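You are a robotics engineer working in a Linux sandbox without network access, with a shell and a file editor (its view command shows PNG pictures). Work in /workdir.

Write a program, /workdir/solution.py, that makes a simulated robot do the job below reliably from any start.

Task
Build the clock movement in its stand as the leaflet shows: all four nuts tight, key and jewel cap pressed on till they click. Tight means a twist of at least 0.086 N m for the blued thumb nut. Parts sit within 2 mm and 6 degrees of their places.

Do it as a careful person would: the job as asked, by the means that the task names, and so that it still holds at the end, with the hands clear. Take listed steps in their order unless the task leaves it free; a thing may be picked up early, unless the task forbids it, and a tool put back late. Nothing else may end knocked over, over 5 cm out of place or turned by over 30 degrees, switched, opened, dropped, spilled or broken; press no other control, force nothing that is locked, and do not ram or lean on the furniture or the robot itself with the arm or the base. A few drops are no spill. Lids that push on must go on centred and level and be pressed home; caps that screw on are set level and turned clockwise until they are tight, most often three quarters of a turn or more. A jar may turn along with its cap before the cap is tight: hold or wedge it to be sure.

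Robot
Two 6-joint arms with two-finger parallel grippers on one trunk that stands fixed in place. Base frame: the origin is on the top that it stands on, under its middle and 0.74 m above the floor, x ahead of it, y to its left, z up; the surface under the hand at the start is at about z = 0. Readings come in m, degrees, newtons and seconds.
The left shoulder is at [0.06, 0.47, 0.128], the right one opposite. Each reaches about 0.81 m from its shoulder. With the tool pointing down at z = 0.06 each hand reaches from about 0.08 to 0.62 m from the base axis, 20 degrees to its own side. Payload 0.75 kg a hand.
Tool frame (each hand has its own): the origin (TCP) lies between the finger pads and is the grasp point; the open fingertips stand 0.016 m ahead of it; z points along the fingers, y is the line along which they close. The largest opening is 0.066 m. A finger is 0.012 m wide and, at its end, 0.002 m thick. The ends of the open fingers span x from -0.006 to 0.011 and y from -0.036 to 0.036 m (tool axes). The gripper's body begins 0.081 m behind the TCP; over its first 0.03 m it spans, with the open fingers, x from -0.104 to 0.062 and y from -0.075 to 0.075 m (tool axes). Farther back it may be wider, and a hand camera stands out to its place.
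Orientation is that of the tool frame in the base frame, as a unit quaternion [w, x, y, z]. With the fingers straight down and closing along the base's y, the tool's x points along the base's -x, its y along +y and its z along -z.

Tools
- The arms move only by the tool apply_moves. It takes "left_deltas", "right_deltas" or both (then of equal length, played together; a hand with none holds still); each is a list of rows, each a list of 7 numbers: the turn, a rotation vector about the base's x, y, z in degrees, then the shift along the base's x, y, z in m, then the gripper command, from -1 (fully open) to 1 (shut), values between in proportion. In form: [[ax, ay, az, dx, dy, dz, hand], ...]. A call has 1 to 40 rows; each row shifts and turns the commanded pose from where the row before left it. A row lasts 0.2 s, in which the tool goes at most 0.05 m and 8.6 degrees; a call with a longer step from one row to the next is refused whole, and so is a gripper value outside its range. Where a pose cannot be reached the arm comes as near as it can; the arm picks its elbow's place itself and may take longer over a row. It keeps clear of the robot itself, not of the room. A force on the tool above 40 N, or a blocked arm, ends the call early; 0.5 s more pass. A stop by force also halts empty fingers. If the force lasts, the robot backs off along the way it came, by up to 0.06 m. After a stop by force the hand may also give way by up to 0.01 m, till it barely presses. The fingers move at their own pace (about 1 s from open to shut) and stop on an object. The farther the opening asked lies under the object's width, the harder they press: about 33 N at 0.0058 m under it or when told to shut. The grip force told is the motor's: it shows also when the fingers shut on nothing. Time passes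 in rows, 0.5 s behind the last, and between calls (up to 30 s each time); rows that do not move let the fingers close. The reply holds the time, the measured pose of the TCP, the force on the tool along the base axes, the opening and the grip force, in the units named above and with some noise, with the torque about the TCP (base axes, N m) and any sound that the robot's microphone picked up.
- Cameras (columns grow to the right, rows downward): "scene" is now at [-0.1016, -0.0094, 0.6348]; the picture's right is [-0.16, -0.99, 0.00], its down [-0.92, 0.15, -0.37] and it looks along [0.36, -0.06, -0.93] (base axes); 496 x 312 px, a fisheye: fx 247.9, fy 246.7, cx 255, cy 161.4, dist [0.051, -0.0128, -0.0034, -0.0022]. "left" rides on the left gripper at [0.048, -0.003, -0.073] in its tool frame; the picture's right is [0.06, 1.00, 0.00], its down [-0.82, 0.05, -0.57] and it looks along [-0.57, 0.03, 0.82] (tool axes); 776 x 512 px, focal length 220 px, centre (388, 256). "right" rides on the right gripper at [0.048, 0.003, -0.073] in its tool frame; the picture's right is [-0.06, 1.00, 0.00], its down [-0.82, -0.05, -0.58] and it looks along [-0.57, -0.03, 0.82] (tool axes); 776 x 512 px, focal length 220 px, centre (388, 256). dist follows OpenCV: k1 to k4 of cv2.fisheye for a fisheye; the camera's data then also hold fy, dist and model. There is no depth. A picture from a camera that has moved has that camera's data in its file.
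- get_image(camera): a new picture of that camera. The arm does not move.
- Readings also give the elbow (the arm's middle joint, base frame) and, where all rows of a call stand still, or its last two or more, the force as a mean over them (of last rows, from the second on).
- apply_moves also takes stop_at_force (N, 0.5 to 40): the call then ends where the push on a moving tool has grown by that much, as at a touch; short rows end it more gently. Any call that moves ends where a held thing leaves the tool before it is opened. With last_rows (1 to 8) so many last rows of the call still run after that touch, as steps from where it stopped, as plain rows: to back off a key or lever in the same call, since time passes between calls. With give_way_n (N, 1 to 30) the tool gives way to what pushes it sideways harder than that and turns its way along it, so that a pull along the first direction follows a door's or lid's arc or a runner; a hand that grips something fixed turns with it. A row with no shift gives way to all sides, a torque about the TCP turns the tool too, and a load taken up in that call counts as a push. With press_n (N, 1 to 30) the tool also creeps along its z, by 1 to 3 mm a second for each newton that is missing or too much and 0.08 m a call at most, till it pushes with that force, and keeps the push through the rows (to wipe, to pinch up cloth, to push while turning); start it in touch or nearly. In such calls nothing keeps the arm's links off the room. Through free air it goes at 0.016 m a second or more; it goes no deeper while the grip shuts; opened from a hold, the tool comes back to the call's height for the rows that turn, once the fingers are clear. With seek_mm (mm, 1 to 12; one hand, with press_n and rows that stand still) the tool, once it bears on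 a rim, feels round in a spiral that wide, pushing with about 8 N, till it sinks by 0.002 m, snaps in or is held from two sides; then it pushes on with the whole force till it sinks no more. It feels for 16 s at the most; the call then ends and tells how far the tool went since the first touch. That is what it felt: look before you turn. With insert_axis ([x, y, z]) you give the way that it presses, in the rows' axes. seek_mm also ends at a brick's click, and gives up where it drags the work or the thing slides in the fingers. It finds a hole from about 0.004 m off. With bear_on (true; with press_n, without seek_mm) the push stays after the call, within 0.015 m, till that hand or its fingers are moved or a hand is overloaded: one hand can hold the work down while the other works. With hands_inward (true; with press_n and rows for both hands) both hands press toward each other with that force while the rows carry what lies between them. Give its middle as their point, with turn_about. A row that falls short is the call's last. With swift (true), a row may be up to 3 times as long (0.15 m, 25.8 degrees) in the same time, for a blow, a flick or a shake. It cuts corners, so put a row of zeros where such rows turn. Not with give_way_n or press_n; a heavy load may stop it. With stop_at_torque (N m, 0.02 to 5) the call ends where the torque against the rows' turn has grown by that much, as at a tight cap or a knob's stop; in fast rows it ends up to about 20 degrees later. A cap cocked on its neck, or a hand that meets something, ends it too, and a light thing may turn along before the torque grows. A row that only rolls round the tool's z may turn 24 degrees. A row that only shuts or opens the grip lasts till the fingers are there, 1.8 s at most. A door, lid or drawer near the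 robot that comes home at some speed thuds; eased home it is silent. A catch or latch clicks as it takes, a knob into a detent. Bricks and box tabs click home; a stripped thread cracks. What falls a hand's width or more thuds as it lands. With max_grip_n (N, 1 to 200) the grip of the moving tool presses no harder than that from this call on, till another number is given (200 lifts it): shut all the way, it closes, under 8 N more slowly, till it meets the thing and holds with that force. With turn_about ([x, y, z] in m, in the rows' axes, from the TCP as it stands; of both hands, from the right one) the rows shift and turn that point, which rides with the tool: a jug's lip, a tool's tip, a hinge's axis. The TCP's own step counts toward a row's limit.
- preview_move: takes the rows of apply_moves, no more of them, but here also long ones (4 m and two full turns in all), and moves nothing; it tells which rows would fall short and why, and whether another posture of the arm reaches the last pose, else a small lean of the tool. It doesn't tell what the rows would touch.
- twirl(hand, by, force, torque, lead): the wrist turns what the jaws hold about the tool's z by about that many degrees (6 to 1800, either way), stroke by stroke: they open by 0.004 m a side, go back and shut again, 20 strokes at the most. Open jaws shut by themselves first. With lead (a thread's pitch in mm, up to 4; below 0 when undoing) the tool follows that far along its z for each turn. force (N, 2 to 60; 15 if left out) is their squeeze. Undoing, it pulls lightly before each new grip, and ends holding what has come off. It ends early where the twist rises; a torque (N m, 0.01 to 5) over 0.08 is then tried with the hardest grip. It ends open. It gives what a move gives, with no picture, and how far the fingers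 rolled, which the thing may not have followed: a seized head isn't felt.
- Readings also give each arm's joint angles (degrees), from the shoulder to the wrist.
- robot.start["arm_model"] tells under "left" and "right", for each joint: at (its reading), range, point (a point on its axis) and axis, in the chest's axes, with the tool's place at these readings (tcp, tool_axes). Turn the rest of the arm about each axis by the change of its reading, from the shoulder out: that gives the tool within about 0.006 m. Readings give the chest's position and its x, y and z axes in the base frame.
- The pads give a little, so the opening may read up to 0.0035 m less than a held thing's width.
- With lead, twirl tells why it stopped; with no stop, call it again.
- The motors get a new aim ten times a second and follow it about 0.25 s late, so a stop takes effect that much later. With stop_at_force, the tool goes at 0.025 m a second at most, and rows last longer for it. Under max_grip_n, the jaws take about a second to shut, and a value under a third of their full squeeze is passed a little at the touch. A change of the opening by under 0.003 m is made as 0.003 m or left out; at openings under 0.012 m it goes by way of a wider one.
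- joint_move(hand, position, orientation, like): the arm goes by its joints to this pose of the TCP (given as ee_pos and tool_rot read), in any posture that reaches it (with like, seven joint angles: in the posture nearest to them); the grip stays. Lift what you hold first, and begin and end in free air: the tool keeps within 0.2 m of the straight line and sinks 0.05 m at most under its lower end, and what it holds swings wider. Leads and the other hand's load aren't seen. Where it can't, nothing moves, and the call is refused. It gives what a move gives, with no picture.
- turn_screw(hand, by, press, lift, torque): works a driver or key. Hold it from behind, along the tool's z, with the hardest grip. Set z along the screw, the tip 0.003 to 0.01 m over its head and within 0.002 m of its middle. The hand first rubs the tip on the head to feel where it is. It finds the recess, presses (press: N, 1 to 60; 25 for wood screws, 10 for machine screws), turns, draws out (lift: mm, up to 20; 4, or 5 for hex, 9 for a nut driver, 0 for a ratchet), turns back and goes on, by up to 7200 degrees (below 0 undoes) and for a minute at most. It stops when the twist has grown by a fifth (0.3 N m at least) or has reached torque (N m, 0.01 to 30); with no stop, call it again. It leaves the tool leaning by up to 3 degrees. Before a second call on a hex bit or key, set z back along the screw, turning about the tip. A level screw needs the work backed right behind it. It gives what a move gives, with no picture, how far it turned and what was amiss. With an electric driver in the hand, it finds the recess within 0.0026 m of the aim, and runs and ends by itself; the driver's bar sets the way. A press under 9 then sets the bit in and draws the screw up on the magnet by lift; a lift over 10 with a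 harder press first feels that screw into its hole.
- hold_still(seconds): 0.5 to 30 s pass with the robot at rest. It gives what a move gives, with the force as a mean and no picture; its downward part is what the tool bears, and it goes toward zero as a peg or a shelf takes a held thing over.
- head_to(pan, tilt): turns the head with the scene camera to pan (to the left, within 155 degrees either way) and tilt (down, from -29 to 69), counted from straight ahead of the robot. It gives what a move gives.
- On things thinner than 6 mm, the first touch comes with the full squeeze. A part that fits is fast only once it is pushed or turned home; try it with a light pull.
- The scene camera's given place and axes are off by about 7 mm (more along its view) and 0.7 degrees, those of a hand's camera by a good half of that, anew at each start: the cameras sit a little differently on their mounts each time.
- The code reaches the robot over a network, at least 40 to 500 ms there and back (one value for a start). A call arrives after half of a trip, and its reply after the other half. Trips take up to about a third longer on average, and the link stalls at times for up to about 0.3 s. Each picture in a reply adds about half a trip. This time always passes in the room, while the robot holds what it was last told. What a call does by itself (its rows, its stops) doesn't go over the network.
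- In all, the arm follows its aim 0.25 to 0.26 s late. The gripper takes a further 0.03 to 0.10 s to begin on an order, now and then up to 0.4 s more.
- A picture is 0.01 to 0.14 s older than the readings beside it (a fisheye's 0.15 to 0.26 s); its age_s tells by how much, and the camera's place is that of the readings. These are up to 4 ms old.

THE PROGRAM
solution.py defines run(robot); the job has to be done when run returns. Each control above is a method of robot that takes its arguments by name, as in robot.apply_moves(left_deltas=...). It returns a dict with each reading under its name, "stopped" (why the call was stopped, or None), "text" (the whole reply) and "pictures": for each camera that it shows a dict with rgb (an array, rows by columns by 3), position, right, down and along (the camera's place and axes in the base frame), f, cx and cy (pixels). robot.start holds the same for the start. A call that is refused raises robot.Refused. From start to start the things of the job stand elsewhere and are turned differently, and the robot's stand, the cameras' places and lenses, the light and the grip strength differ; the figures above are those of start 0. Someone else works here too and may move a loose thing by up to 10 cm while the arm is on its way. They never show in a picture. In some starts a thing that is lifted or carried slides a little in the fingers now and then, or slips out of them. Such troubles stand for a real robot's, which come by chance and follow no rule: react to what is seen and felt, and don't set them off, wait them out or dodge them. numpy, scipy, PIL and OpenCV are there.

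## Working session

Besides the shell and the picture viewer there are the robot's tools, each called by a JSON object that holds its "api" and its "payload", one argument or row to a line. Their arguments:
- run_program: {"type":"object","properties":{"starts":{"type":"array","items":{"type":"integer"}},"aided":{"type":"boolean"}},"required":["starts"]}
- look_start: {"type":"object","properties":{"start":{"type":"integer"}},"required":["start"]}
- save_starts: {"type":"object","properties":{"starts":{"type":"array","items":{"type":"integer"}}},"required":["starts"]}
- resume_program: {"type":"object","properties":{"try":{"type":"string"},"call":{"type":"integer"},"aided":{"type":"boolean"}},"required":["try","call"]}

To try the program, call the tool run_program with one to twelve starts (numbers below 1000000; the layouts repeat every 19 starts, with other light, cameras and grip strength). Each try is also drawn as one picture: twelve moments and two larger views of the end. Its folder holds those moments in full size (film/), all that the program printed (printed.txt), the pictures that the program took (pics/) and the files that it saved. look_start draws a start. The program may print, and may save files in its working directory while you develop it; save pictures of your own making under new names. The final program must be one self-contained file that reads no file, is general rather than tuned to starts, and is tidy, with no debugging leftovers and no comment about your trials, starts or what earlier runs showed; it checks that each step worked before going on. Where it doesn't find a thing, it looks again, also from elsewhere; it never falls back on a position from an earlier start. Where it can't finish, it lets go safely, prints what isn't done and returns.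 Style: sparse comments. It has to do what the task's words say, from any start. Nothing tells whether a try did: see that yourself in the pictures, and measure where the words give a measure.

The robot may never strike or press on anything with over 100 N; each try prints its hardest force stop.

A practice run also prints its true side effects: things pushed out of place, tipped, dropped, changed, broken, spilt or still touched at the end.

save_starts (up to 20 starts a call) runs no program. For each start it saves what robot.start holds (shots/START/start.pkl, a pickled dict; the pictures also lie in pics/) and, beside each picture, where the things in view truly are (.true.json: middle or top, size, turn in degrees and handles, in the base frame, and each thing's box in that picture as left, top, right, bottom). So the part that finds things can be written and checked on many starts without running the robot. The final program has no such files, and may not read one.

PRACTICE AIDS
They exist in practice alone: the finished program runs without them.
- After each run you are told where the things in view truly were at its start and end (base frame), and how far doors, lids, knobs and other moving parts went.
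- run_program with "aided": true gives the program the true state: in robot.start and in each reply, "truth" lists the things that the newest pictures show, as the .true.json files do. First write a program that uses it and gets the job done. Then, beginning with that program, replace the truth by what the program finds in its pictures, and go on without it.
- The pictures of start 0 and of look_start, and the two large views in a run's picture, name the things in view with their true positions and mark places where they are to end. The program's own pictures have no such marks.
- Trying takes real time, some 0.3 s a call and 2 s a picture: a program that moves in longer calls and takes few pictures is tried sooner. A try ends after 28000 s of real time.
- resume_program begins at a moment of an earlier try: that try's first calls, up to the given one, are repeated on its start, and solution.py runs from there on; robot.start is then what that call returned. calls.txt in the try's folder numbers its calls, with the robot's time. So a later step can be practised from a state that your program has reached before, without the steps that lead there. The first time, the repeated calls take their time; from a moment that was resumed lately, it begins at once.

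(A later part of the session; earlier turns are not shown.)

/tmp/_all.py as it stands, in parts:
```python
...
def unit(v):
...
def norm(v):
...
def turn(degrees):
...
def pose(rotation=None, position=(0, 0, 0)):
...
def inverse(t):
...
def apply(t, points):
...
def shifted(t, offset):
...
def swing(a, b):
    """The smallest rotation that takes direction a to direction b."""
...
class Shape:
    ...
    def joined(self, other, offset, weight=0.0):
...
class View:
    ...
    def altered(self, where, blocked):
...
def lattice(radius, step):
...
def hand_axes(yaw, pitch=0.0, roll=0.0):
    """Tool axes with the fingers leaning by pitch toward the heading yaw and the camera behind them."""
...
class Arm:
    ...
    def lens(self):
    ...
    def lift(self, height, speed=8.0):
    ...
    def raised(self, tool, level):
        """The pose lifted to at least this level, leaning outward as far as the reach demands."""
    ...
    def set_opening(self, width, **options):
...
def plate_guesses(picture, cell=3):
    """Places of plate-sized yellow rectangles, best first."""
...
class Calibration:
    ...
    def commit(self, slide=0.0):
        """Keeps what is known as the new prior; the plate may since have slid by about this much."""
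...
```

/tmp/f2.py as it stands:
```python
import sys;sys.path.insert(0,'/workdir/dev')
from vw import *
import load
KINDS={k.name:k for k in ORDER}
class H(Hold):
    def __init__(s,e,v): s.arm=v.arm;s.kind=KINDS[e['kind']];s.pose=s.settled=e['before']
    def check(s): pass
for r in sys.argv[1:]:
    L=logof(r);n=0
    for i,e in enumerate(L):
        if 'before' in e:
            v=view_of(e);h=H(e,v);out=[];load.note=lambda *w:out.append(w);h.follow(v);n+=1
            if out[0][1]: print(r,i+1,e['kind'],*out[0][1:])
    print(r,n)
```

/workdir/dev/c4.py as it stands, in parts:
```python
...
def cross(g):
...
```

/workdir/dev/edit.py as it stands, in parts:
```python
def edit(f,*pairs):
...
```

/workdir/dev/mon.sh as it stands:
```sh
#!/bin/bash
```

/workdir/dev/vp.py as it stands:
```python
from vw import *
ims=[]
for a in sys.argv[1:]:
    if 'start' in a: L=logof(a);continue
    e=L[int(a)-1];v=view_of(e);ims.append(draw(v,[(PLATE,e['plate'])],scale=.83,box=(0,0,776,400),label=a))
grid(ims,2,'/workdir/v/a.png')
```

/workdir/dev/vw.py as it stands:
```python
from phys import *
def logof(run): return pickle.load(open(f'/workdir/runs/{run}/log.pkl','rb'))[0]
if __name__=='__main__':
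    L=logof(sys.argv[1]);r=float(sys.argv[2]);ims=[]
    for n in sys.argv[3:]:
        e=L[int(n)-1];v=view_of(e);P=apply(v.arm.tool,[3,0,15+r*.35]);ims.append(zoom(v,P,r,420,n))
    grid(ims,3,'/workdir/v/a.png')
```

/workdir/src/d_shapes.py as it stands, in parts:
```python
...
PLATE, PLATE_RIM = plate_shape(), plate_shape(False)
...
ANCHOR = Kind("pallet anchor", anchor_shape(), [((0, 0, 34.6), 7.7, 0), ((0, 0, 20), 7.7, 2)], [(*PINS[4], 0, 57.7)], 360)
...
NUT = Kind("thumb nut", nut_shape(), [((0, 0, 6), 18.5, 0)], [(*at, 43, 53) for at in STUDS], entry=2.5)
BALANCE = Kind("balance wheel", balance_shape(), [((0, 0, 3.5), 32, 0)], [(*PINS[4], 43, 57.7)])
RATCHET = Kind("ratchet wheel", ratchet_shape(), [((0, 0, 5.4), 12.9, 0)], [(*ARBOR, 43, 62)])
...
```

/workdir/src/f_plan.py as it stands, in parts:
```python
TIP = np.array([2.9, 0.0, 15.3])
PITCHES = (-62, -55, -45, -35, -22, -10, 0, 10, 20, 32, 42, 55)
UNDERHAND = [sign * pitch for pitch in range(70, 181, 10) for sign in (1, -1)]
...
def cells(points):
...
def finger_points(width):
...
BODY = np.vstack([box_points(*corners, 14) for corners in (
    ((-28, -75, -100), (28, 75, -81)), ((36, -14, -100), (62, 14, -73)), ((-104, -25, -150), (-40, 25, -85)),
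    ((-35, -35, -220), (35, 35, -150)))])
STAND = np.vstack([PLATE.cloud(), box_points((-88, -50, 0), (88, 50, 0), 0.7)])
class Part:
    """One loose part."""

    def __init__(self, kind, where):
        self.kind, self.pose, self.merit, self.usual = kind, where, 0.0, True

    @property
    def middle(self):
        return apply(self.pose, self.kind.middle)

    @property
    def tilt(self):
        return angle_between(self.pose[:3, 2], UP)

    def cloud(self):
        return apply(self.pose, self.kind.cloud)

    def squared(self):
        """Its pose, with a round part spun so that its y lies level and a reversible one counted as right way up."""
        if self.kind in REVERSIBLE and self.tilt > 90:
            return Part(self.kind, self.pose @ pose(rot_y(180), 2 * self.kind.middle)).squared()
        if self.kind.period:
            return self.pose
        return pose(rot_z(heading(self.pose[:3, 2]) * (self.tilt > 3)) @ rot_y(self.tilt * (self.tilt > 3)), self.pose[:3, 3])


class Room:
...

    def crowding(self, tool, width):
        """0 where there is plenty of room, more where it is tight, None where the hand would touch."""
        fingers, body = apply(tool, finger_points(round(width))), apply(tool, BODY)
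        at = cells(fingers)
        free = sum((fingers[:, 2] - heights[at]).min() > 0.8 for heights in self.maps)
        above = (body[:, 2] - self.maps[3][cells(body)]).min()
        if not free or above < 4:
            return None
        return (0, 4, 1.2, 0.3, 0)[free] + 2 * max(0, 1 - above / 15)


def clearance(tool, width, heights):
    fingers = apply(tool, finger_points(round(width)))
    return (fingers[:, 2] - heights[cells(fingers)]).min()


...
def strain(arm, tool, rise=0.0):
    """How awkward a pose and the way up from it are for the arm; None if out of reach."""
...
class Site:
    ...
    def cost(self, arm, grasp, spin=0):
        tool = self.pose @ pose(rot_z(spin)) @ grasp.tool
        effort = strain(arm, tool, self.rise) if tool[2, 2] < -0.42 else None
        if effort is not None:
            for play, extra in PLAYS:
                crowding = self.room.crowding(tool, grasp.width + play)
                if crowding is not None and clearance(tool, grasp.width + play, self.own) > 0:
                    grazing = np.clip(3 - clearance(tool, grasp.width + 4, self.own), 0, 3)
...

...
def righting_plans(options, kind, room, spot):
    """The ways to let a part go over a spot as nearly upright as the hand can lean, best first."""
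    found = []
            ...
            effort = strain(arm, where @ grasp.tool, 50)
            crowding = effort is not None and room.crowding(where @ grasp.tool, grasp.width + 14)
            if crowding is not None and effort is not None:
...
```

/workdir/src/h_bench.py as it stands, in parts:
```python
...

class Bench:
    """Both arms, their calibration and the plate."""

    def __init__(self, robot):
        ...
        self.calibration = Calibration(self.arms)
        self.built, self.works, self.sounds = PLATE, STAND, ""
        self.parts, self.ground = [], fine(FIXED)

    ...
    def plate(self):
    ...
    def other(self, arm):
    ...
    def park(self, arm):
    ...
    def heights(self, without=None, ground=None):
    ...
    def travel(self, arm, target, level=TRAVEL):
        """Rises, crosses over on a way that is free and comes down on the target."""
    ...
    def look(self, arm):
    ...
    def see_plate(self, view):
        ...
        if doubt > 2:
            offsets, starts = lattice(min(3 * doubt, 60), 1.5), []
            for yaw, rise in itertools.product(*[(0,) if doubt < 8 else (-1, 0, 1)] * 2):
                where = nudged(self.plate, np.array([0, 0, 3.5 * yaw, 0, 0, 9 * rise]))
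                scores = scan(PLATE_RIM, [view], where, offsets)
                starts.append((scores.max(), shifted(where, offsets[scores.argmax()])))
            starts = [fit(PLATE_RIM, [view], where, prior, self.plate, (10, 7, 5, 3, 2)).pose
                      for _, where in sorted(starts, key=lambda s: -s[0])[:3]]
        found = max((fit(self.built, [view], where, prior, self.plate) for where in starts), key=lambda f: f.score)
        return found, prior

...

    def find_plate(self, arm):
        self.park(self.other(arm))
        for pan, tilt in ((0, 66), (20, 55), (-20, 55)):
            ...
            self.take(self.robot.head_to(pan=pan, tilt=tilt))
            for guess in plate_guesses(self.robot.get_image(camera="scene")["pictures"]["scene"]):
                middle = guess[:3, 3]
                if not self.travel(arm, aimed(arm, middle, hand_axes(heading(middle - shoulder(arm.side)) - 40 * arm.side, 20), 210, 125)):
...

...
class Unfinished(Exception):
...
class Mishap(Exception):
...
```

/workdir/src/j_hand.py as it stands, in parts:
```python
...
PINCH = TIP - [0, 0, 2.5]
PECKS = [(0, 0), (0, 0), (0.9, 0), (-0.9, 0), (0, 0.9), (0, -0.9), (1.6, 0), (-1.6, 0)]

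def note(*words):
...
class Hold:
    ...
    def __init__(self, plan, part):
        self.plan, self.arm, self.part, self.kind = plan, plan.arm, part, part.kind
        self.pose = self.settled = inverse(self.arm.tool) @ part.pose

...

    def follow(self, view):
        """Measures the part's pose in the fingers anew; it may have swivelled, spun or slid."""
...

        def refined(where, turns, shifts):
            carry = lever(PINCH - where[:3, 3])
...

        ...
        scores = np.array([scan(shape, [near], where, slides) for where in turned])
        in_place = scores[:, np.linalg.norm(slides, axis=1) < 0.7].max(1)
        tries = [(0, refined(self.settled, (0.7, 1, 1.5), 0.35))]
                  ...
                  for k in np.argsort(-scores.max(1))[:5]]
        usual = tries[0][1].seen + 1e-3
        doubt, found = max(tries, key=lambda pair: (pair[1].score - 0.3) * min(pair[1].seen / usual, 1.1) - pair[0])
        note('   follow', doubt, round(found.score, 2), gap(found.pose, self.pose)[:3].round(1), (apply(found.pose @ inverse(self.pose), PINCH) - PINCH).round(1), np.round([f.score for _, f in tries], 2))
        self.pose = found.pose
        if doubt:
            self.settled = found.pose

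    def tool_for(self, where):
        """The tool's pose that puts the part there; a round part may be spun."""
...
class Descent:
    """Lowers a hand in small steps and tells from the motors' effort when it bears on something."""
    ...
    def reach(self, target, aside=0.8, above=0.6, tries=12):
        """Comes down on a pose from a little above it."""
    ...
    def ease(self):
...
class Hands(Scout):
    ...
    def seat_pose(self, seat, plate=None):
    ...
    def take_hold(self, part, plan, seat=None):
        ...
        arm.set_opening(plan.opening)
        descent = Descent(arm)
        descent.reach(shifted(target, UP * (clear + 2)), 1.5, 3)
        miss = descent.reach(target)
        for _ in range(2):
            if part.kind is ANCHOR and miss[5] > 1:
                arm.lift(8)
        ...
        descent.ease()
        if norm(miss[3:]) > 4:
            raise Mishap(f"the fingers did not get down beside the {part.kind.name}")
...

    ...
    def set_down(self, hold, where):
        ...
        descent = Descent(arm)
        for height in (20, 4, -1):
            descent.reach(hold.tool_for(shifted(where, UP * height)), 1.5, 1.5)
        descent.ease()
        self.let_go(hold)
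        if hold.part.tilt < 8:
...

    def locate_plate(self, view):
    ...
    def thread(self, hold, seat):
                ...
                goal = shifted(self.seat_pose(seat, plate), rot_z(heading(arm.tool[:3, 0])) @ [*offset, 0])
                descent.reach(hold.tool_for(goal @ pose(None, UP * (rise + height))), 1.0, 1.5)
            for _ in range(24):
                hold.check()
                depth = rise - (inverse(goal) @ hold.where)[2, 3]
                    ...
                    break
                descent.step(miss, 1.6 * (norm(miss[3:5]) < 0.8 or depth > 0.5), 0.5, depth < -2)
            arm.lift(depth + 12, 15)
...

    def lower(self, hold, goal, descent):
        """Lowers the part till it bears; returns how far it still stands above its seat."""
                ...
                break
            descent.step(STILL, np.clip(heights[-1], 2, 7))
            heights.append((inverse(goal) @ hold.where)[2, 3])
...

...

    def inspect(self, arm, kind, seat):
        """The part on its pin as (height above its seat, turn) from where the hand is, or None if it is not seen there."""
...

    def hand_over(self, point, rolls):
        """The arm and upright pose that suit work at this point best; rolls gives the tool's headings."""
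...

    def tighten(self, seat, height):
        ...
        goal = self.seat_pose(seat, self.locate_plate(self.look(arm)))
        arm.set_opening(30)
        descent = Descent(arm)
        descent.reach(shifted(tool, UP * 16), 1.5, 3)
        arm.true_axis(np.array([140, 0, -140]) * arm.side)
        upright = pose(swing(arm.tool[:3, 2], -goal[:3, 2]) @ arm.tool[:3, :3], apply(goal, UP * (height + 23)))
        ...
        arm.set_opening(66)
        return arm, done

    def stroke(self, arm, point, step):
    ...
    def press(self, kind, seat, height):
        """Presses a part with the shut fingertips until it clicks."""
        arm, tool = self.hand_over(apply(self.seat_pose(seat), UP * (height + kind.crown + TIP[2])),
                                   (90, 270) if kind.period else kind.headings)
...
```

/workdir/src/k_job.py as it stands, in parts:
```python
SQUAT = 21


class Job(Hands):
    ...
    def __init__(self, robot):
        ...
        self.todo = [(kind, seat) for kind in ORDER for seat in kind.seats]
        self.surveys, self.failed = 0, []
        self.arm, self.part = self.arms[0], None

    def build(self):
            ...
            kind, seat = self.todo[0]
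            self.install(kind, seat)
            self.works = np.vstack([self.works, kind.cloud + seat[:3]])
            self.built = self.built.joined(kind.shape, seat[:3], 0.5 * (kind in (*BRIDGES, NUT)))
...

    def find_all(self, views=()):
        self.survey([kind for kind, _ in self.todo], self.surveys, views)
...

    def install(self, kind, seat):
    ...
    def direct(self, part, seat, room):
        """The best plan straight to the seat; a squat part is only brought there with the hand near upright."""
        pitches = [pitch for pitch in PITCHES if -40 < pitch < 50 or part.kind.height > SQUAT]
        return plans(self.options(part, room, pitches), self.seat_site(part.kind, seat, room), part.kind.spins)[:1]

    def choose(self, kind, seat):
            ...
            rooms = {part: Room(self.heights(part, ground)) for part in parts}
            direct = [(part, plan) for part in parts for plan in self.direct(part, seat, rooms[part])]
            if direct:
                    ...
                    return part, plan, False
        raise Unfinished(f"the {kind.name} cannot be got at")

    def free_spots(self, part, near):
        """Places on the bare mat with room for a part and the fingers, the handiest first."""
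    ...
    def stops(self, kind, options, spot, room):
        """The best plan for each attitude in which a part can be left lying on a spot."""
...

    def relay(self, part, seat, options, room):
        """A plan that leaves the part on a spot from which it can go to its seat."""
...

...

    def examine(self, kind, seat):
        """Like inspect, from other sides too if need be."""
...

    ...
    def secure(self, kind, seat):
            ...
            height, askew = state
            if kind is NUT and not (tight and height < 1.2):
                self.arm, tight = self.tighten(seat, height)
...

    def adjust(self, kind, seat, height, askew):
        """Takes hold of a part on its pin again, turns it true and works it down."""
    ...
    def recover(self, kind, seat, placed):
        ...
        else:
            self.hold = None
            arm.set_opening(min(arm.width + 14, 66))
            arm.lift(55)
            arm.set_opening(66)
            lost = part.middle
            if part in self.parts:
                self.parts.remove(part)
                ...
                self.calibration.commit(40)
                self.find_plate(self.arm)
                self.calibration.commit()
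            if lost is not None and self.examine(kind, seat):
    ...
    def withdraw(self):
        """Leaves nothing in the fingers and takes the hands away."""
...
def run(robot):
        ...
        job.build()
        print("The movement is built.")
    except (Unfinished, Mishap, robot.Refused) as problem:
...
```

```bash
cd /workdir/dev; cat edit.py; python - <<'E'
from edit import edit
edit('j_hand.py',
("PECKS = [","PALLETS = np.array([-12.0, 0.0, 29.8])\nPECKS = ["),
(("        self.pose = self.settled = inverse(self.arm.tool) @ part.pose","    @property\n    def where"),
'''        held = inverse(self.arm.tool) @ part.pose
        # Shutting fingers square the part and bring it to their middle.
        axes = swing(held[:3, :3] @ plan.grasp.tool[:3, 1], (0, 1, 0)) @ held[:3, :3]
        self.pose = self.settled = pose(axes, apply(held, plan.grasp.point) * [1, 0, 1] - axes @ plan.grasp.point)
        self.score = 1.0

'''),
(("    def follow(self, view):","        def refined"),
'''    def slides(self):
        """The likeliest slides for each shift across the line of sight, along which the camera tells little."""
        across, down = np.cross((0, 1, 0), unit(PINCH - self.arm.lens[:3, 3])), self.arm.tool[2, :3] * [-1, 0, -1]
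        way = across + 2.5 * down * (down @ across)
        return np.array([way * shift / (way @ across) + (0, y, 0) for shift in np.arange(-12, 13) * 0.4 for y in (-0.6, 0, 0.6)])

    def follow(self, view):
        """Measures the part's pose in the fingers anew; it may have swivelled, spun or slid."""
        self.check()
        near, shape, slides = view.altered(self.arm.lens, view.blocked), self.kind.shape, self.slides()

'''),
(("        in_place = scores","        usual = tries"),
'''        in_place = scores[:, np.linalg.norm(slides, axis=1) < 0.9].max(1)
        tries = [(0, refined(self.settled, (0.7, 1, 1.5), 0.35))]
        tries += [(0.045, refined(turned[k], (1, 5, 4), 0.35)) for k in np.argsort(-in_place)[:3]]
        for k in {*np.argsort(-scores.max(1))[:4], 14}:
            slide = slides[scores[k].argmax()]
            tries.append((0.06 + 0.01 * norm(slide), refined(shifted(turned[k], slide), (2, 3, 3), 0.5)))
'''),
("        self.pose = found.pose\n","        self.pose, self.score = found.pose, found.score\n"),
("note('   follow', doubt,","note('   follow', round(doubt, 3),"),
("if part.kind is ANCHOR and miss[5] > 1:","if miss[5] > (1 if part.kind is ANCHOR else 2.7):"),
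("if norm(miss[3:]) > 4:","if norm(miss[3:5]) > 3 or miss[5] < -3:"),
('''        for height in (20, 4, -1):
            descent.reach(hold.tool_for(shifted(where, UP * height)), 1.5, 1.5)
        descent.ease()
''','''        for height in (20, 4):
            descent.reach(hold.tool_for(shifted(where, UP * height)), 1.5, 1.5)
        self.lower(hold, shifted(where, UP * -4), descent, 3)
'''),
('''                descent.reach(hold.tool_for(goal @ pose(None, UP * (rise + height))), 1.0, 1.5)
            for _ in range(24):
''','''                miss = descent.reach(hold.tool_for(goal @ pose(None, UP * (rise + height))), 1.0, 1.5)
            if norm(miss[3:5]) > 5 or hold.score < 0.25:
                raise Mishap(f"the {hold.kind.name} cannot be aimed at its pin")
            for play in np.linspace(0.8, 1.6, 24):
'''),
("(norm(miss[3:5]) < 0.8 or depth > 0.5)","(norm(miss[3:5]) < play or depth > 0.5)"),
("def lower(self, hold, goal, descent):","def lower(self, hold, goal, descent, stride=7):"),
("np.clip(heights[-1], 2, 7)","np.clip(heights[-1], 2, stride)"),
(("    def inspect(","            spins = "),
'''    def inspect(self, arm, kind, seat, highest=None):
        """The part on its pin as (height above its seat, turn) from where the hand is, or None if it is not seen there."""
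        view, others = self.look(arm), assembly(step for step in self.done if step != (kind, seat))
        goal, fits = self.seat_pose(seat, self.locate_plate(view)), []
        for height in np.arange(0, highest or seat[3] - seat[2], 2.0):
            shape = kind.shape.joined(others, -np.array(seat[:3]) - UP * height)
'''),
(("    def hand_over(","        arm.set_opening(30)\n        descent"),
'''    def approach(self, seat, point, headings):
        """Brings the best placed hand upright over a point of a seat; returns the arm, its axes and the seat as it sees it."""
        tools = [self.seat_pose(seat) @ pose(hand_axes(yaw), point) for yaw in headings]
        options = [(strain(arm, tool), arm, tool) for arm in self.arms for tool in tools]
        _, arm, tool = min((option for option in options if option[0] is not None), key=lambda option: option[0], default=[None] * 3)
        if arm is None:
            raise Unfinished("the movement is out of reach")
        self.park(self.other(arm))
        arm.grip, self.arm = -1.0, arm
        self.travel(arm, arm.raised(tool, tool[2, 3] + 35))
        self.calibration.commit(0.7)
        return arm, tool[:3, :3], self.seat_pose(seat, self.locate_plate(self.look(arm)))

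    def square_anchor(self):
        """Shuts the fingers gently on the pallets until the anchor lies in the line of the wheels; returns its turn."""
        seat, aside, askew = ANCHOR.seats[0], 0.0, 0.0
        for attempt in range(5):
            arm, axes, goal = self.approach(seat, PALLETS + UP * 20, (0, 180))
            _, askew = self.inspect(arm, ANCHOR, seat, 1) or (0, askew)
            if abs(askew) < 2.5 + 0.4 * attempt or attempt == 4:
                return askew
            aside -= 0.7 * np.radians(askew) * PALLETS[0] * (attempt > 0)
            tool = pose(axes, apply(goal, PALLETS + (0, np.clip(aside, -2, 2), 0)) - axes @ TIP)
            arm.set_opening(44)
            descent = Descent(arm)
            descent.reach(shifted(tool, UP * 14), 1.5, 3)
            miss = descent.reach(tool, 0.4, tries=20)
            arm.set_opening(29.5)
            note('   square', round(askew, 1), round(aside, 2), miss.round(1), gap(tool, arm.tool).round(1), arm.width)
            arm.set_opening(44)
            arm.lift(40)

    def tighten(self, seat, height):
        """Runs a nut down stroke by stroke; True once the twist has risen."""
        arm, axes, goal = self.approach(seat, UP * (height + 21), range(0, 360, 10))
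'''),
("        descent.reach(shifted(tool, UP * 16), 1.5, 3)\n","        descent.reach(pose(axes, apply(goal, UP * (height + 37))), 1.5, 3)\n"),
("        return arm, done\n","        return done\n"),
(("        arm, tool = self.hand_over(apply(self.seat_pose(seat), UP * (height + kind.crown","        descent = Descent(arm)\n        descent.reach(shifted(tool, UP * 14), 1.5, 3)\n        descent.reach(shifted(tool, UP * 1)"),
'''        crown = UP * (height + kind.crown)
        arm, axes, goal = self.approach(seat, crown + UP * TIP[2], (90, 270) if kind.period else kind.headings)
        arm.set_opening(0)
        tool = pose(axes, apply(goal, crown) - axes @ TIP)
'''),
("        arm.set_opening(66)\n        return arm\n","        arm.set_opening(66)\n"),
("    hold = None\n","    hold = arm = None\n"),
)
edit('h_bench.py',
("class Bench:",'''def assembly(steps):
    """The plate's shape with these parts on their seats."""
    shape = PLATE
    for kind, seat in steps:
        shape = shape.joined(kind.shape, seat[:3], 0.5 * (kind in (*BRIDGES, NUT)))
    return shape


class Bench:'''),
("self.built, self.works, self.sounds = PLATE, STAND, \"\"","self.done, self.built, self.works, self.sounds = [], PLATE, STAND, \"\""),
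('''            offsets, starts = lattice(min(3 * doubt, 60), 1.5), []
''','''            offsets, rough = lattice(min(3 * doubt, 60), 1.5), []
'''),
("                starts.append((scores.max(), shifted(where, offsets[scores.argmax()])))\n","                rough.append((scores.max(), shifted(where, offsets[scores.argmax()])))\n"),
('''            starts = [fit(PLATE_RIM, [view], where, prior, self.plate, (10, 7, 5, 3, 2)).pose
                      for _, where in sorted(starts, key=lambda s: -s[0])[:3]]
''','''            for _, where in sorted(rough, key=lambda pair: -pair[0])[:3]:
                starts += [where, fit(PLATE_RIM, [view], where, prior, self.plate, (10, 7, 5, 3, 2)).pose]
'''),
("    def find_plate(self, arm):\n","    def find_plate(self, arm, guesses=()):\n"),
('''            for guess in plate_guesses(self.robot.get_image(camera="scene")["pictures"]["scene"]):
''','''            for guess in [*guesses, *plate_guesses(self.robot.get_image(camera="scene")["pictures"]["scene"])]:
'''),
)
edit('f_plan.py',
(("    def crowding(","def clearance"),
'''    def crowding(self, tool, width, play):
        """0 where there is plenty of room, more where it is tight, None where the hand would touch, open or shut."""
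        fingers, shut, body = apply(tool, finger_points(round(width + play))), finger_points(round(width)), apply(tool, BODY)
        free, free_shut = self.margins(fingers), self.margins(apply(tool, shut[shut[:, 2] < 3]))
        above = (body[:, 2] - self.maps[3][cells(body)]).min()
        if not free or not free_shut or above < 4:
            return None
        return (0, 4, 1.2, 0.3, 0)[free] + 3 * (free_shut == 1) + 2 * max(0, 1 - above / 15)

    def margins(self, points):
        at = cells(points)
        return sum((points[:, 2] - heights[at]).min() > 0.8 for heights in self.maps)


'''),
("self.room.crowding(tool, grasp.width + play)","self.room.crowding(tool, grasp.width, play)"),
("room.crowding(where @ grasp.tool, grasp.width + 14)","room.crowding(where @ grasp.tool, grasp.width, 14)"),
)
edit('d_shapes.py',
("[((0, 0, 3.5), 32, 0)]","[((0, 0, 2.2), 32, 0), ((0, 0, 3.5), 32, 0.7)]"),
)
edit('k_job.py',
("SQUAT = 21\n","SQUAT, AWKWARD = 21, 6.0\n"),
("        self.surveys, self.failed = 0, []\n","        self.surveys, self.failed, self.flaws = 0, [], []\n"),
(("            self.install(kind, seat)\n","    def find_all"),
'''            if kind is BALANCE:
                with contextlib.suppress(Mishap):
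                    if abs(self.square_anchor()) > 6:
                        self.flaws.append("the pallet anchor is askew")
            self.install(kind, seat)
            self.done.append(self.todo.pop(0))
            self.works, self.built = np.vstack([self.works, kind.cloud + seat[:3]]), assembly(self.done)

'''),
('''        """The best plan straight to the seat; a squat part is only brought there with the hand near upright."""
        pitches = [pitch for pitch in PITCHES if -40 < pitch < 50 or part.kind.height > SQUAT]
''','''        """The best plan straight to the seat, in a grip that leaves the part in view."""
        pitches = [pitch for pitch in PITCHES if (pitch > -40 or part.kind.height > SQUAT) and (pitch < 50 or part.kind.height > 35)]
'''),
(("            direct = [(part, plan)","        raise Unfinished(f\"the {kind.name} cannot be got at"),
'''            ways = [(plan.cost, part, plan, True) for part in parts for plan in self.direct(part, seat, rooms[part])]
            for part, room in rooms.items():
                if all(cost > AWKWARD for cost, *_ in ways):
                    options = self.options(part, room) + self.options(part, room, UNDERHAND)
                    ways += [(cost + 2, part, plan, False) for cost, plan in self.relays(part, seat, options, room)]
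                    ways = ways or [(99, part, plan, False) for plan in self.rightings(part, options, room)]
            if ways:
                return min(ways, key=lambda way: way[0])[1:]
'''),
(("    def relay(","    def examine"),
'''    def relays(self, part, seat, options, room):
        """Plans that leave the part on a spot from which it can go to its seat, with the cost of both legs."""
        found = []
        for spot in self.free_spots(part, np.array([self.plate[0, 3] - 60, 0, 0])) if options else []:
            for first in sorted(self.stops(part.kind, options, spot, room), key=lambda plan: plan.cost)[:12]:
                found += [(first.cost + second.cost, first) for second in self.direct(Part(part.kind, first.goal), seat, room)]
            if len(found) > 5:
                break
        return found

    def rightings(self, part, options, room):
        spots = self.free_spots(part, np.array([self.plate[0, 3] - 60, part.middle[1] / 2, 0]))[:4]
        return next(filter(None, (righting_plans(options, part.kind, room, spot) for spot in spots)), [])[:1]

'''),
(("            if kind is NUT and not (tight","    def adjust"),
'''            if kind is NUT and not (tight and height < 2.2):
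                tight = self.tighten(seat, height)
            elif kind is ANCHOR and height < 1.5:
                self.square_anchor()
                return True
            elif abs(askew) > (5 if self.clicked else 3) or height > 1.8 and not kind.crown and kind is not NUT:
                self.adjust(kind, seat, height, askew)
            elif kind.crown and (not self.clicked or height > 2):
                self.press(kind, seat, height)
            else:
                return True
        if height > 3:
            raise Unfinished(f"the {kind.name} does not go home")
        self.flaws.append(f"a {kind.name} may not be home")
        return True

'''),
("                self.find_plate(self.arm)\n","                self.find_plate(self.arm, [self.plate])\n"),
(('        print("The movement is built.")',None),
'''        print(f"The movement is built, but {' and '.join(job.flaws)}." if job.flaws else "The movement is built.")
    except (Unfinished, Mishap, robot.Refused, ValueError, cv2.error) as problem:
        print(f"Stopped: {problem}. Not done: {', '.join(kind.name for kind, _ in job.todo)}.")
        note(__import__('traceback').format_exc())
    job.withdraw()
'''),
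)
E
cd ..; python -c "
import numpy as np; print(issubclass(np.linalg.LinAlgError,ValueError))"; cat /tmp/p1.py; python -u /tmp/f2.py 028_start11 028_start14 2>&1 | cut -c1-170
```

```text
def edit(f,*pairs):
    f='/workdir/src/'+f;s=open(f).read()
    for a,b in pairs:
        if isinstance(a,tuple):
            i=s.index(a[0]);j=s.index(a[1],i) if a[1] else len(s);s=s[:i]+b+s[j:]
        else:
            assert s.count(a)==1,(f,a,s.count(a));s=s.replace(a,b)
    open(f,'w').write(s)
True
import sys;sys.path.insert(0,'/workdir/dev')
from offline import *
for n in map(int,sys.argv[1:]):
    j=fake_job(dataset(n)[1]);t=time.time();out=[]
    for kind,seat in j.todo:
        if any(p.kind is kind for p in j.parts):
          for _ in range(3):
            try: part,plan,direct=j.choose(kind,seat)
            except Unfinished as e: out.append('FAIL '+kind.name+str([p.middle.round() for p in j.parts if p.kind is kind]));j.parts.remove([p for p in j.parts if p.kind is kind][0]);break
            if direct:
                out.append(f'{kind.name[:5]} {plan.cost:.0f} y{plan.grasp.yaw*bool(kind.period)} p{plan.grasp.pitch}')
                j.parts.remove(part);break
            out.append(f'RELAY {kind.name} {plan.cost:.0f} t{angle_between(plan.goal[:3,2],UP):.0f}');part.pose=plan.goal
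        advance(j,kind,seat)
    print(n,j.plate[:2,3].round(),round(time.time()-t),'s',', '.join(out),flush=True)
028_start11 138 cross bridge 0.074 0.55 [-0.2  0.5  0.2] [-1.1 -0.1 -1.1] [0.43 0.43 0.43 0.34 0.4  0.38 0.55 0.54]
028_start11 195 ratchet wheel 0.082 0.37 [-0.5 -2.9 -0.2] [-2.2  0.8 -0.2] [0.09 0.16 0.15 0.15 0.32 0.34 0.35 0.35 0.37]
028_start11 202 jewel cap 0.045 0.77 [ 0.   5.1 -0.7] [0.4 0.3 0.3] [0.7  0.77 0.77 0.77 0.77 0.77 0.76 0.78]
028_start11 204 jewel cap 0.045 0.74 [ 0.   4.3 -0.4] [-0.   0.1 -0. ] [0.67 0.73 0.73 0.74 0.72 0.71 0.72 0.73]
028_start11 68
028_start14 158 cross bridge 0.087 0.5 [-0.8 -5.7  0.7] [ 2.8 -1.8 -0.5] [0.34 0.32 0.25 0.32 0.48 0.5  0.48 0.46]
028_start14 159 cross bridge 0.07 0.32 [ 0.6 17.6  0.9] [ 0.4 -1.5  0.4] [0.17 0.27 0.24 0.27 0.26 0.3  0.31 0.32 0.32]
028_start14 238 jewel cap 0.045 0.74 [-0.2  4.6  0.6] [ 0.3 -0.3  0.3] [0.68 0.74 0.74 0.74 0.75 0.55 0.74 0.75]
028_start14 71
```

```bash
cd /workdir; grep -v "peck\|lower\|stroke" runs/028_start14/notes.txt | sed -n '/cross bridge at/,/straight bridge at/p' | cut -c1-150;  grep -v "peck\|lower\|stroke" runs/028_start11/notes.txt | sed -n '/barrel at/,/large wheel at/p' | cut -c1-150; python dev/vp.py 028_start14 156 157 158 159 028_start11 66 67
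```

```text
[871s 144p] cross bridge at [428. -84.  21.] tilt 0 right 90 10 cost 0.1 direct
[873s 145p]    sight 0.45 [-0.  -0.  -0.2  0.2 -0.2  0.4]
[874s 146p]    sight 0.47 [ 0.1  0.1 -0.  -0.3  0.1  0.6]
[880s 146p]    reach [-0.   0.1  0.2  0.   0.7  0.6] -1.2
[883s 147p]    follow 0 0.44 [-0.8 -0.3  0.4] [ 0.  -0.   0.1] [0.44 0.44 0.31 0.33 0.44 0.32 0.21 0.44 0.31]
[884s 147p] PRINT Trying again: the cross bridge is not in the fingers.
[932s 155p] identify 10 0 [('cross bridge', array([380., -88.,  16.]), 167, np.float64(0.38))] -> [('cross bridge', array([380., -87.,  15.]), 164, np
[937s 155p] cross bridge at [380. -87.  15.] tilt 164 right 90 140 cost 25.8 ('RELAY', array([ 106., -116.,   37.]), 70)
[942s 156p]    sight 0.55 [ 5.4 10.   1.9  1.1 -0.1 -2. ]
[944s 157p]    sight 0.47 [ 0.2  1.2  0.2  0.1  0.1 -1.2]
[952s 157p]    reach [-0.2  0.1 -0.1 -0.2 -0.5 -2.8] 11.8
[956s 158p]    follow 0 0.34 [0.7 0.9 1. ] [ 0.9 -1.1  0.2] [0.34 0.25 0.24 0.32 0.26 0.2  0.27 0.19 0.33]
[961s 159p]    follow 0.045 0.27 [-0.2 18.9  0.1] [-0.8  0.4  0.2] [0.17 0.27 0.27 0.24 0.2  0.2  0.22 0.22 0.19]
[985s 165p] identify 6 1 [] -> []
[985s 165p] cross bridge at [ 109. -112.    3.] tilt 0 right 90 0 cost 0.8 direct
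[988s 166p]    sight 0.6 [ 0.1 -0.1 -0.1  0.1 -0.  -0.1]
[990s 167p]    sight 0.33 [ 0.1 -0.1 -0.   0.   0.  -0. ]
[990s 167p] PRINT Trying again: the cross bridge is not where it was.
[1006s 173p] identify 5 1 [] -> []
[1006s 173p] cross bridge at [165. -61.   3.] tilt 0 right 270 -10 cost 1.6 direct
[1011s 174p]    sight 0.64 [-0.  -0.1 -0.1 -0.1  0.3 -0. ]
[1012s 175p]    sight 0.64 [-0.1  0.  -0.  -0.1 -0.2 -0. ]
[1014s 175p]    reach [-0.1 -0.   0.1 -0.5  0.1 -0.2] 3.0
[1017s 176p]    follow 0 0.69 [0.6 0.6 0.4] [-0.2 -1.5 -0.2] [0.69 0.65 0.69 0.69 0.24 0.26 0.58 0.22 0.26]
[1020s 177p]    follow 0 0.56 [ 0.2  0.1 -0. ] [ 0.   0.  -0.1] [0.56 0.32 0.32 0.53 0.17 0.36 0.17 0.16 0.17]
[1025s 178p]    follow 0 0.58 [-0.3 -0.2 -0.1] [ 0. -0. -0.] [0.58 0.36 0.57 0.37 0.2  0.4  0.23 0.19 0.19]
[1041s 179p]    inspect 0.43 0.82 [ 0.5 -0.3 -0.   0.3 -0.2  0.3] [0.43 0.43 0.4  0.19 0.12]
[1041s 179p] straight bridge at [423.   6.  20.] tilt 0 left 270 10 cost 1.2 direct
[303s 59p] spring barrel at [ 102. -129.   11.] tilt 1 right 105 10 cost 1.2 direct
[308s 60p]    sight 0.81 [-0.2 -0.  -0.  -0.2  0.6 -0.7]
[310s 61p]    sight 0.8 [-0.3  0.  -0.   0.  -0.1 -0. ]
[312s 61p]    reach [ 0.   0.1 -0.   0.1  0.1 -0.5] -0.7
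[316s 62p]    follow 0 0.73 [ 0.1  0.4 -0.1] [-0.1 -0.   0.1] [0.73 0.73 0.73 0.73 0.73 0.48 0.73 0.73 0.73]
[317s 62p] PRINT Trying again: the spring barrel is not in the fingers.
[337s 68p] identify 4 1 [] -> []
[337s 68p] spring barrel at [  98. -134.   11.] tilt 1 left 270 20 cost 2.2 direct
[342s 69p]    sight 0.01 [-0.  -0.   0.  12.4  2.1  0.1]
[342s 69p] PRINT Trying again: the spring barrel is not where it was.
[360s 75p] identify 4 1 [] -> []
[361s 75p] spring barrel at [101. -55.  11.] tilt 1 left 210 10 cost 0.7 direct
[364s 76p]    sight 0.82 [ 0.2 -0.2 -0.  -0.1 -0.3 -0.6]
[366s 77p]    sight 0.79 [ 0.3 -0.1  0.  -0.   0.1  0.3]
[369s 77p]    reach [ 0.1  0.1 -0.2  0.1 -0.1 -0.6] 1.1
[373s 78p]    follow 0 0.71 [ 0.2  0.2 -0.1] [ 0.2 -0.2  0.1] [0.71 0.71 0.71 0.71 0.41 0.71 0.5  0.58 0.48]
[378s 79p]    follow 0 0.63 [-0.1  0.6  0. ] [0. 0. 0.] [0.63 0.63 0.63 0.63 0.63 0.4  0.35 0.45 0.46]
[385s 80p]    follow 0 0.69 [ 0.  -0.1 -0. ] [-0.  -0.   0.1] [0.69 0.69 0.69 0.69 0.69 0.6  0.6  0.49 0.59]
[406s 81p]    inspect 0.59 0.68 [ 0.2  0.2 -0.1 -0.  -0.3  0.2] [0.59 0.43 0.21 0.17 0.15 0.15]
[406s 81p] large wheel at [185.   0.  20.] tilt 0 left 285 10 cost 0.3 direct
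```

View /workdir/v/a.png

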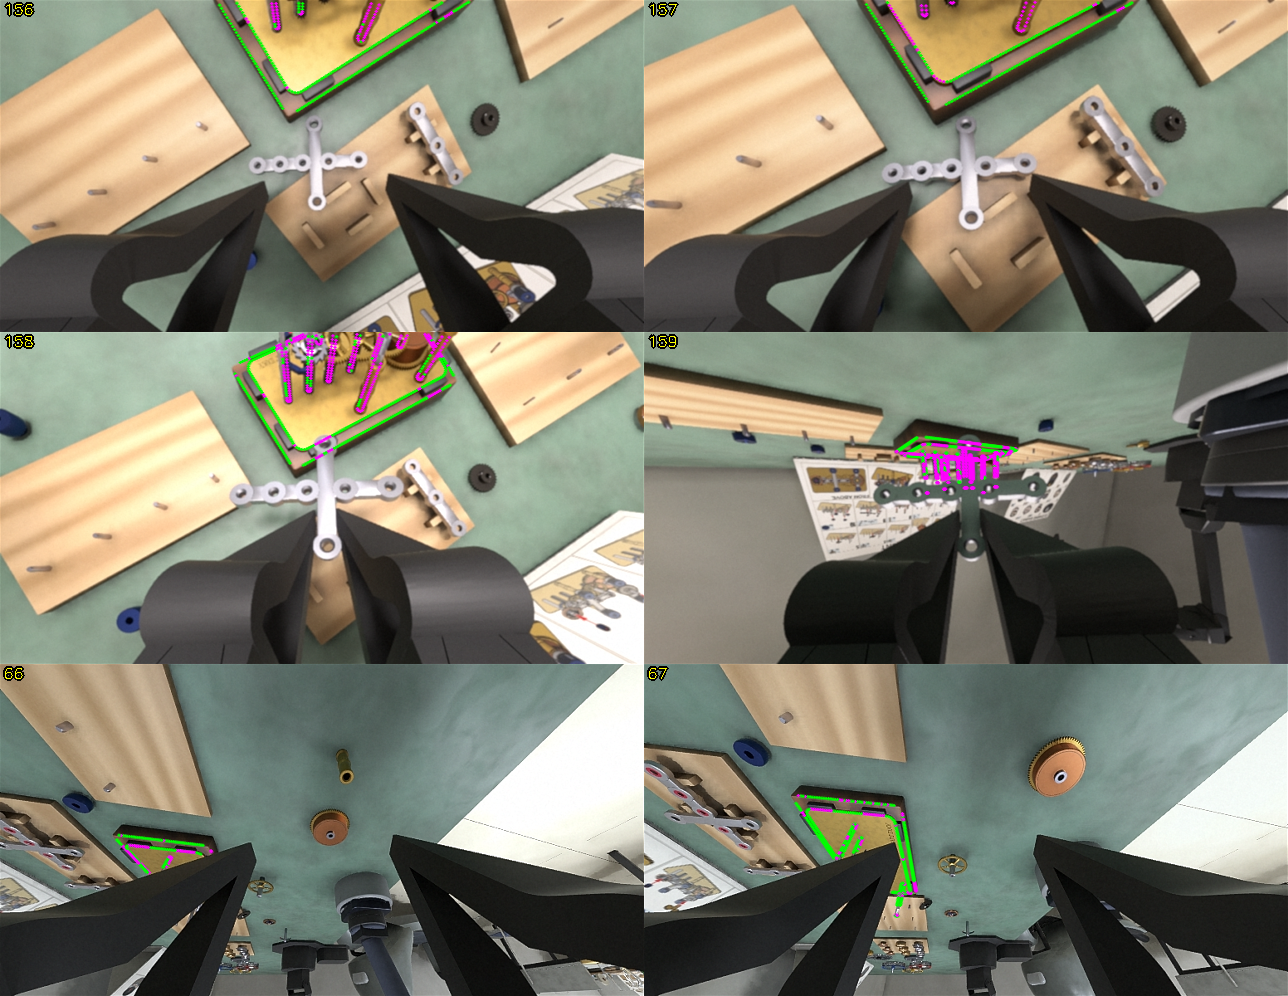

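```bash
cd /workdir; grep -n "def advance" -A6 dev/offline.py; (timeout 500 python -u /tmp/p1.py 6 9 21 22 > /tmp/o1 2>&1 &) ; timeout 500 python -u /tmp/p1.py 23 30 31 33 2>&1 | cut -c1-520; sleep 5; cut -c1-520 /tmp/o1
```

```text
15:def advance(j,kind,seat):
16-    j.works=np.vstack([j.works,kind.cloud+seat[:3]])
23 [ 290. -100.] 11 s sprin 1 y0 p10, large 1 y0 p20, mediu 2 y0 p32, small 0 y0 p10, escap 6 y0 p32, palle 1 y165 p20, pilla 0 y0 p10, pilla 0 y0 p10, pilla 0 y0 p10, pilla 1 y0 p-10, cross 0 y90 p10, strai 0 y90 p10, thumb 0 y0 p10, thumb 0 y0 p10, thumb 0 y0 p10, thumb 0 y0 p10, balan 2 y0 p32, ratch 2 y0 p0, jewel 0 y0 p10, windi 7 y90 p-62
30 [290.   0.] 11 s sprin 2 y0 p10, large 0 y0 p10, mediu 0 y0 p10, small 1 y0 p10, escap 2 y0 p10, palle 3 y45 p10, pilla 1 y0 p20, pilla 2 y0 p20, pilla 0 y0 p10, pilla 0 y0 p10, cross 0 y90 p10, strai 1 y90 p10, thumb 1 y0 p20, thumb 1 y0 p20, thumb 0 y0 p10, thumb 0 y0 p10, balan 1 y0 p20, ratch 2 y0 p10, jewel 0 y0 p10, RELAY winding key 12 t90, windi 7 y270 p-62
31 [240. -50.] 13 s sprin 1 y0 p10, large 0 y0 p10, mediu 1 y0 p10, small 1 y0 p20, escap 3 y0 p20, palle 4 y15 p20, pilla 0 y0 p10, pilla 0 y0 p10, pilla 0 y0 p10, pilla 0 y0 p10, cross 0 y90 p10, strai 1 y90 p10, thumb 0 y0 p10, thumb 0 y0 p10, thumb 0 y0 p10, thumb 2 y0 p32, balan 2 y0 p20, ratch 2 y0 p10, jewel 0 y0 p10, RELAY winding key 9 t5, windi 0 y180 p10
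33 [290.   0.] 15 s sprin 0 y0 p10, large 0 y0 p10, mediu 0 y0 p10, small 1 y0 p10, escap 2 y0 p10, RELAY pallet anchor 3 t0, palle 1 y180 p10, pilla 0 y0 p10, pilla 2 y0 p20, pilla 0 y0 p10, pilla 0 y0 p10, cross 0 y90 p10, strai 1 y90 p10, thumb 0 y0 p10, thumb 1 y0 p20, thumb 0 y0 p10, thumb 0 y0 p10, balan 1 y0 p20, ratch 2 y0 p10, jewel 0 y0 p10, RELAY winding key 11 t90, windi 7 y270 p-62
6 [290.   0.] 10 s sprin 0 y0 p10, large 0 y0 p10, mediu 0 y0 p10, small 1 y0 p10, escap 2 y0 p10, palle 3 y0 p10, pilla 1 y0 p10, pilla 2 y0 p20, pilla 0 y0 p10, pilla 0 y0 p10, cross 1 y90 p10, strai 1 y90 p20, thumb 1 y0 p20, thumb 1 y0 p20, thumb 0 y0 p10, thumb 0 y0 p10, balan 1 y0 p20, ratch 3 y0 p10, jewel 0 y0 p10, windi 8 y90 p-55
9 [ 240. -100.] 12 s sprin 1 y0 p10, large 1 y0 p20, mediu 1 y0 p20, small 2 y0 p20, escap 5 y0 p32, palle 1 y195 p10, pilla 0 y0 p10, pilla 0 y0 p10, pilla 0 y0 p10, pilla 1 y0 p20, cross 0 y90 p10, strai 0 y90 p10, thumb 0 y0 p10, thumb 0 y0 p10, thumb 0 y0 p10, thumb 0 y0 p10, balan 1 y0 p20, ratch 3 y0 p10, jewel 0 y0 p10, RELAY winding key 11 t90, windi 8 y270 p-62
21 [290.   0.] 11 s sprin 1 y0 p10, large 0 y0 p10, mediu 0 y0 p10, small 1 y0 p10, escap 2 y0 p10, palle 2 y0 p10, pilla 1 y0 p20, pilla 2 y0 p20, pilla 0 y0 p10, pilla 0 y0 p10, cross 0 y90 p10, strai 1 y90 p10, thumb 1 y0 p20, thumb 1 y0 p20, thumb 0 y0 p10, thumb 0 y0 p10, balan 1 y0 p20, ratch 2 y0 p0, jewel 0 y0 p10, RELAY winding key 10 t90, windi 7 y270 p-62
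22 [290.   0.] 12 s sprin 1 y0 p10, large 0 y0 p10, mediu 0 y0 p10, small 1 y0 p10, escap 2 y0 p10, palle 2 y45 p10, pilla 1 y0 p20, pilla 2 y0 p20, pilla 0 y0 p10, pilla 0 y0 p10, cross 0 y90 p10, strai 1 y90 p10, thumb 1 y0 p20, thumb 1 y0 p20, thumb 0 y0 p10, RELAY thumb nut 9 t0, thumb 0 y0 p10, balan 1 y0 p20, ratch 2 y0 p0, jewel 0 y0 p10, windi 7 y90 p-62
```

```bash
cd /workdir/dev; python - <<'E'
from edit import edit
edit('k_job.py',
('''        """The best plan straight to the seat, in a grip that leaves the part in view."""
        pitches = [pitch for pitch in PITCHES if (pitch > -40 or part.kind.height > SQUAT) and (pitch < 50 or part.kind.height > 35)]
''','''        """The best plan straight to the seat; a squat part is only brought there with the hand near upright."""
        pitches = [pitch for pitch in PITCHES if -40 < pitch < 50 or part.kind.height > SQUAT]
'''))
E
cd ..; timeout 500 python -u /tmp/p1.py 30 31 33 9 21 2>&1 | sed 's/.*jewel//'; sed -n '/winding key at/,$p' runs/028_start11/notes.txt | cut -c1-140 | head -40; cat dev/mon.sh
```

```text
 0 y0 p10, RELAY winding key 12 t90, windi 7 y270 p-62
 0 y0 p10, RELAY winding key 9 t5, windi 0 y180 p10
 0 y0 p10, windi 9 y270 p55
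 0 y0 p10, RELAY winding key 11 t90, windi 8 y270 p-62
 0 y0 p10, RELAY winding key 10 t90, windi 7 y270 p-62
[1976s 206p] winding key at [486. 211.   5.] tilt 91 left 270 100 cost 11.5 ('RELAY', array([137.,  11.,   5.]), 90)
[1979s 207p]    sight 0.68 [-0.1  0.5 -0.2  0.6 -0.2 -1.4]
[1981s 208p]    sight 0.63 [ 0.4 -0.   0.2 -0.3 -0.1  0.8]
[1983s 208p]    reach [-0.1 -0.1 -0.3  0.1 -0.5  1.4] -1.2
[1986s 209p]    follow 0 0.57 [-0.   0.6 -0.9] [-0.5  0.1 -0.1] [0.57 0.42 0.43 0.45 0.52 0.48 0.54 0.55 0.32]
[1990s 210p]    follow 0 0.52 [-0.  -1.4  0.2] [0.4 0.  0.1] [0.52 0.56 0.56 0.53 0.55 0.58 0.46 0.54 0.53]
[2028s 218p] identify 10 0 [('winding key', array([151.,   4.,   6.]), 106, np.float64(0.62))] -> [('winding key', array([151.,   4.,   5.])
[2029s 218p] winding key at [151.   4.   5.] tilt 107 right 90 -80 cost 9.9 ('RELAY', array([137.,  11.,   5.]), 90)
[2032s 219p]    sight 0.68 [ 0.3 -0.8 -0.4 -0.7  1.   0. ]
[2033s 220p]    sight 0.63 [-0.8 -1.1  0.   0.1 -0.2  0.1]
[2036s 220p]    reach [-0.1  0.2 -0.1  0.1 -0.6  2.9] -2.0
[2038s 221p]    follow 0 0.6 [0.  0.3 0.3] [-0.2 -0.2 -0.1] [0.6  0.6  0.59 0.6  0.5  0.51 0.59 0.49 0.45]
[2041s 222p]    follow 0 0.5 [-0.2  0.3  0. ] [0.1 0.  0. ] [0.5  0.51 0.51 0.51 0.45 0.43 0.51 0.44 0.36]
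[2065s 228p] identify 9 1 [] -> []
[2065s 228p] winding key at [150.   2.   5.] tilt 91 right 90 -62 cost 7.2 direct
[2068s 229p]    sight 0.63 [-0.2 -0.7 -0.5 -0.2  0.2 -0.3]
[2069s 230p]    sight 0.61 [-0.4  0.2  0.4  0.1 -0.1  0.4]
[2071s 230p]    reach [-0.1  0.1  0.1 -0.2  0.5  0.1] 0.6
[2073s 231p]    follow 0 0.55 [ 0.5 -1.4 -0. ] [0.9 0.8 0.1] [0.55 0.56 0.55 0.52 0.22 0.28 0.22 0.28 0.48]
[2079s 232p]    follow 0 0.57 [-0.  -0.4 -0. ] [-0.2 -0.   0. ] [0.57 0.56 0.56 0.56 0.26 0.52 0.26 0.56 0.47]
[2081s 233p]    follow 0 0.58 [-0.1  0.1 -0.1] [ 0.1  0.1 -0.1] [0.58 0.57 0.57 0.57 0.24 0.27 0.27 0.23 0.47]
[2084s 234p]    follow 0 0.58 [ 0.1  0.5 -0. ] [0.1 0.  0.2] [0.58 0.56 0.56 0.29 0.2  0.3  0.49 0.59 0.2 ]
[2085s 234p]    peck -1.8 [ 0.5  0.5 -0.2 -0.6  0.7  0.1] -3.1
[2086s 234p]    peck -1.3 [ 0.6  0.3 -0.2 -0.2  1.1  0.1] -3.5
[2086s 234p]    peck -0.4 [ 0.3 -0.  -0.2  0.1  0.9 -0. ] -3.5
[2086s 234p]    peck -0.4 [ 0.3 -0.  -0.2 -0.   0.9 -0. ] -3.9
[2087s 234p]    peck -0.3 [ 0.  -0.   0.  -0.   0.8 -0. ] -2.8
[2087s 234p]    peck 1.1 [ 0.  -0.   0.  -0.2  0.4 -0. ] -3.0
[2088s 234p]    peck 2.0 [ 0.  -0.   0.  -0.1  0.3 -0. ] -1.8
[2088s 234p]    peck 2.8 [ 0.   0.   0.  -0.2  0.3  0. ] -1.2
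[2090s 234p]    peck 4.5 [ 0.   0.1  0.  -0.6 -0.   0. ] -2.4
[2090s 234p]    lower [-0.   0.6  6.5] -2.4 [ -2.1 -11.1   2.2]
[2091s 234p]    lower [-0.6  0.8  1.4] -1.6 [-1.2 -2.3  3. ]
[2093s 234p]    lower [-0.7  0.8  1.2] 0.1 [-1.1 -3.5  4.7]
[2095s 234p]    lower [-0.9  0.8  1. ] 2.1 [-3.3 -6.2  6.7]
[2097s 234p]    lower [-1.1  0.8  1. ] 3.8 [-2.2 -6.1  8.3]
[2100s 234p]    lower [-1.1  0.8  0.7] 4.5 [-3.5 -9.4  9.1]
[2102s 234p]    lower [-1.1  0.8  0.7] 6.6 [-4.  -9.1 11.2]
[2104s 234p]    lower [-1.2  0.8  0.6] 8.8 [ -4.2 -10.5  13.4]
[2113s 235p]    inspect 0.71 0.6 [ 0.1 -0.5 -0.8 -0.2  0.3  1.4] [0.71 0.7  0.48 0.31 0.29 0.23]
#!/bin/bash
```

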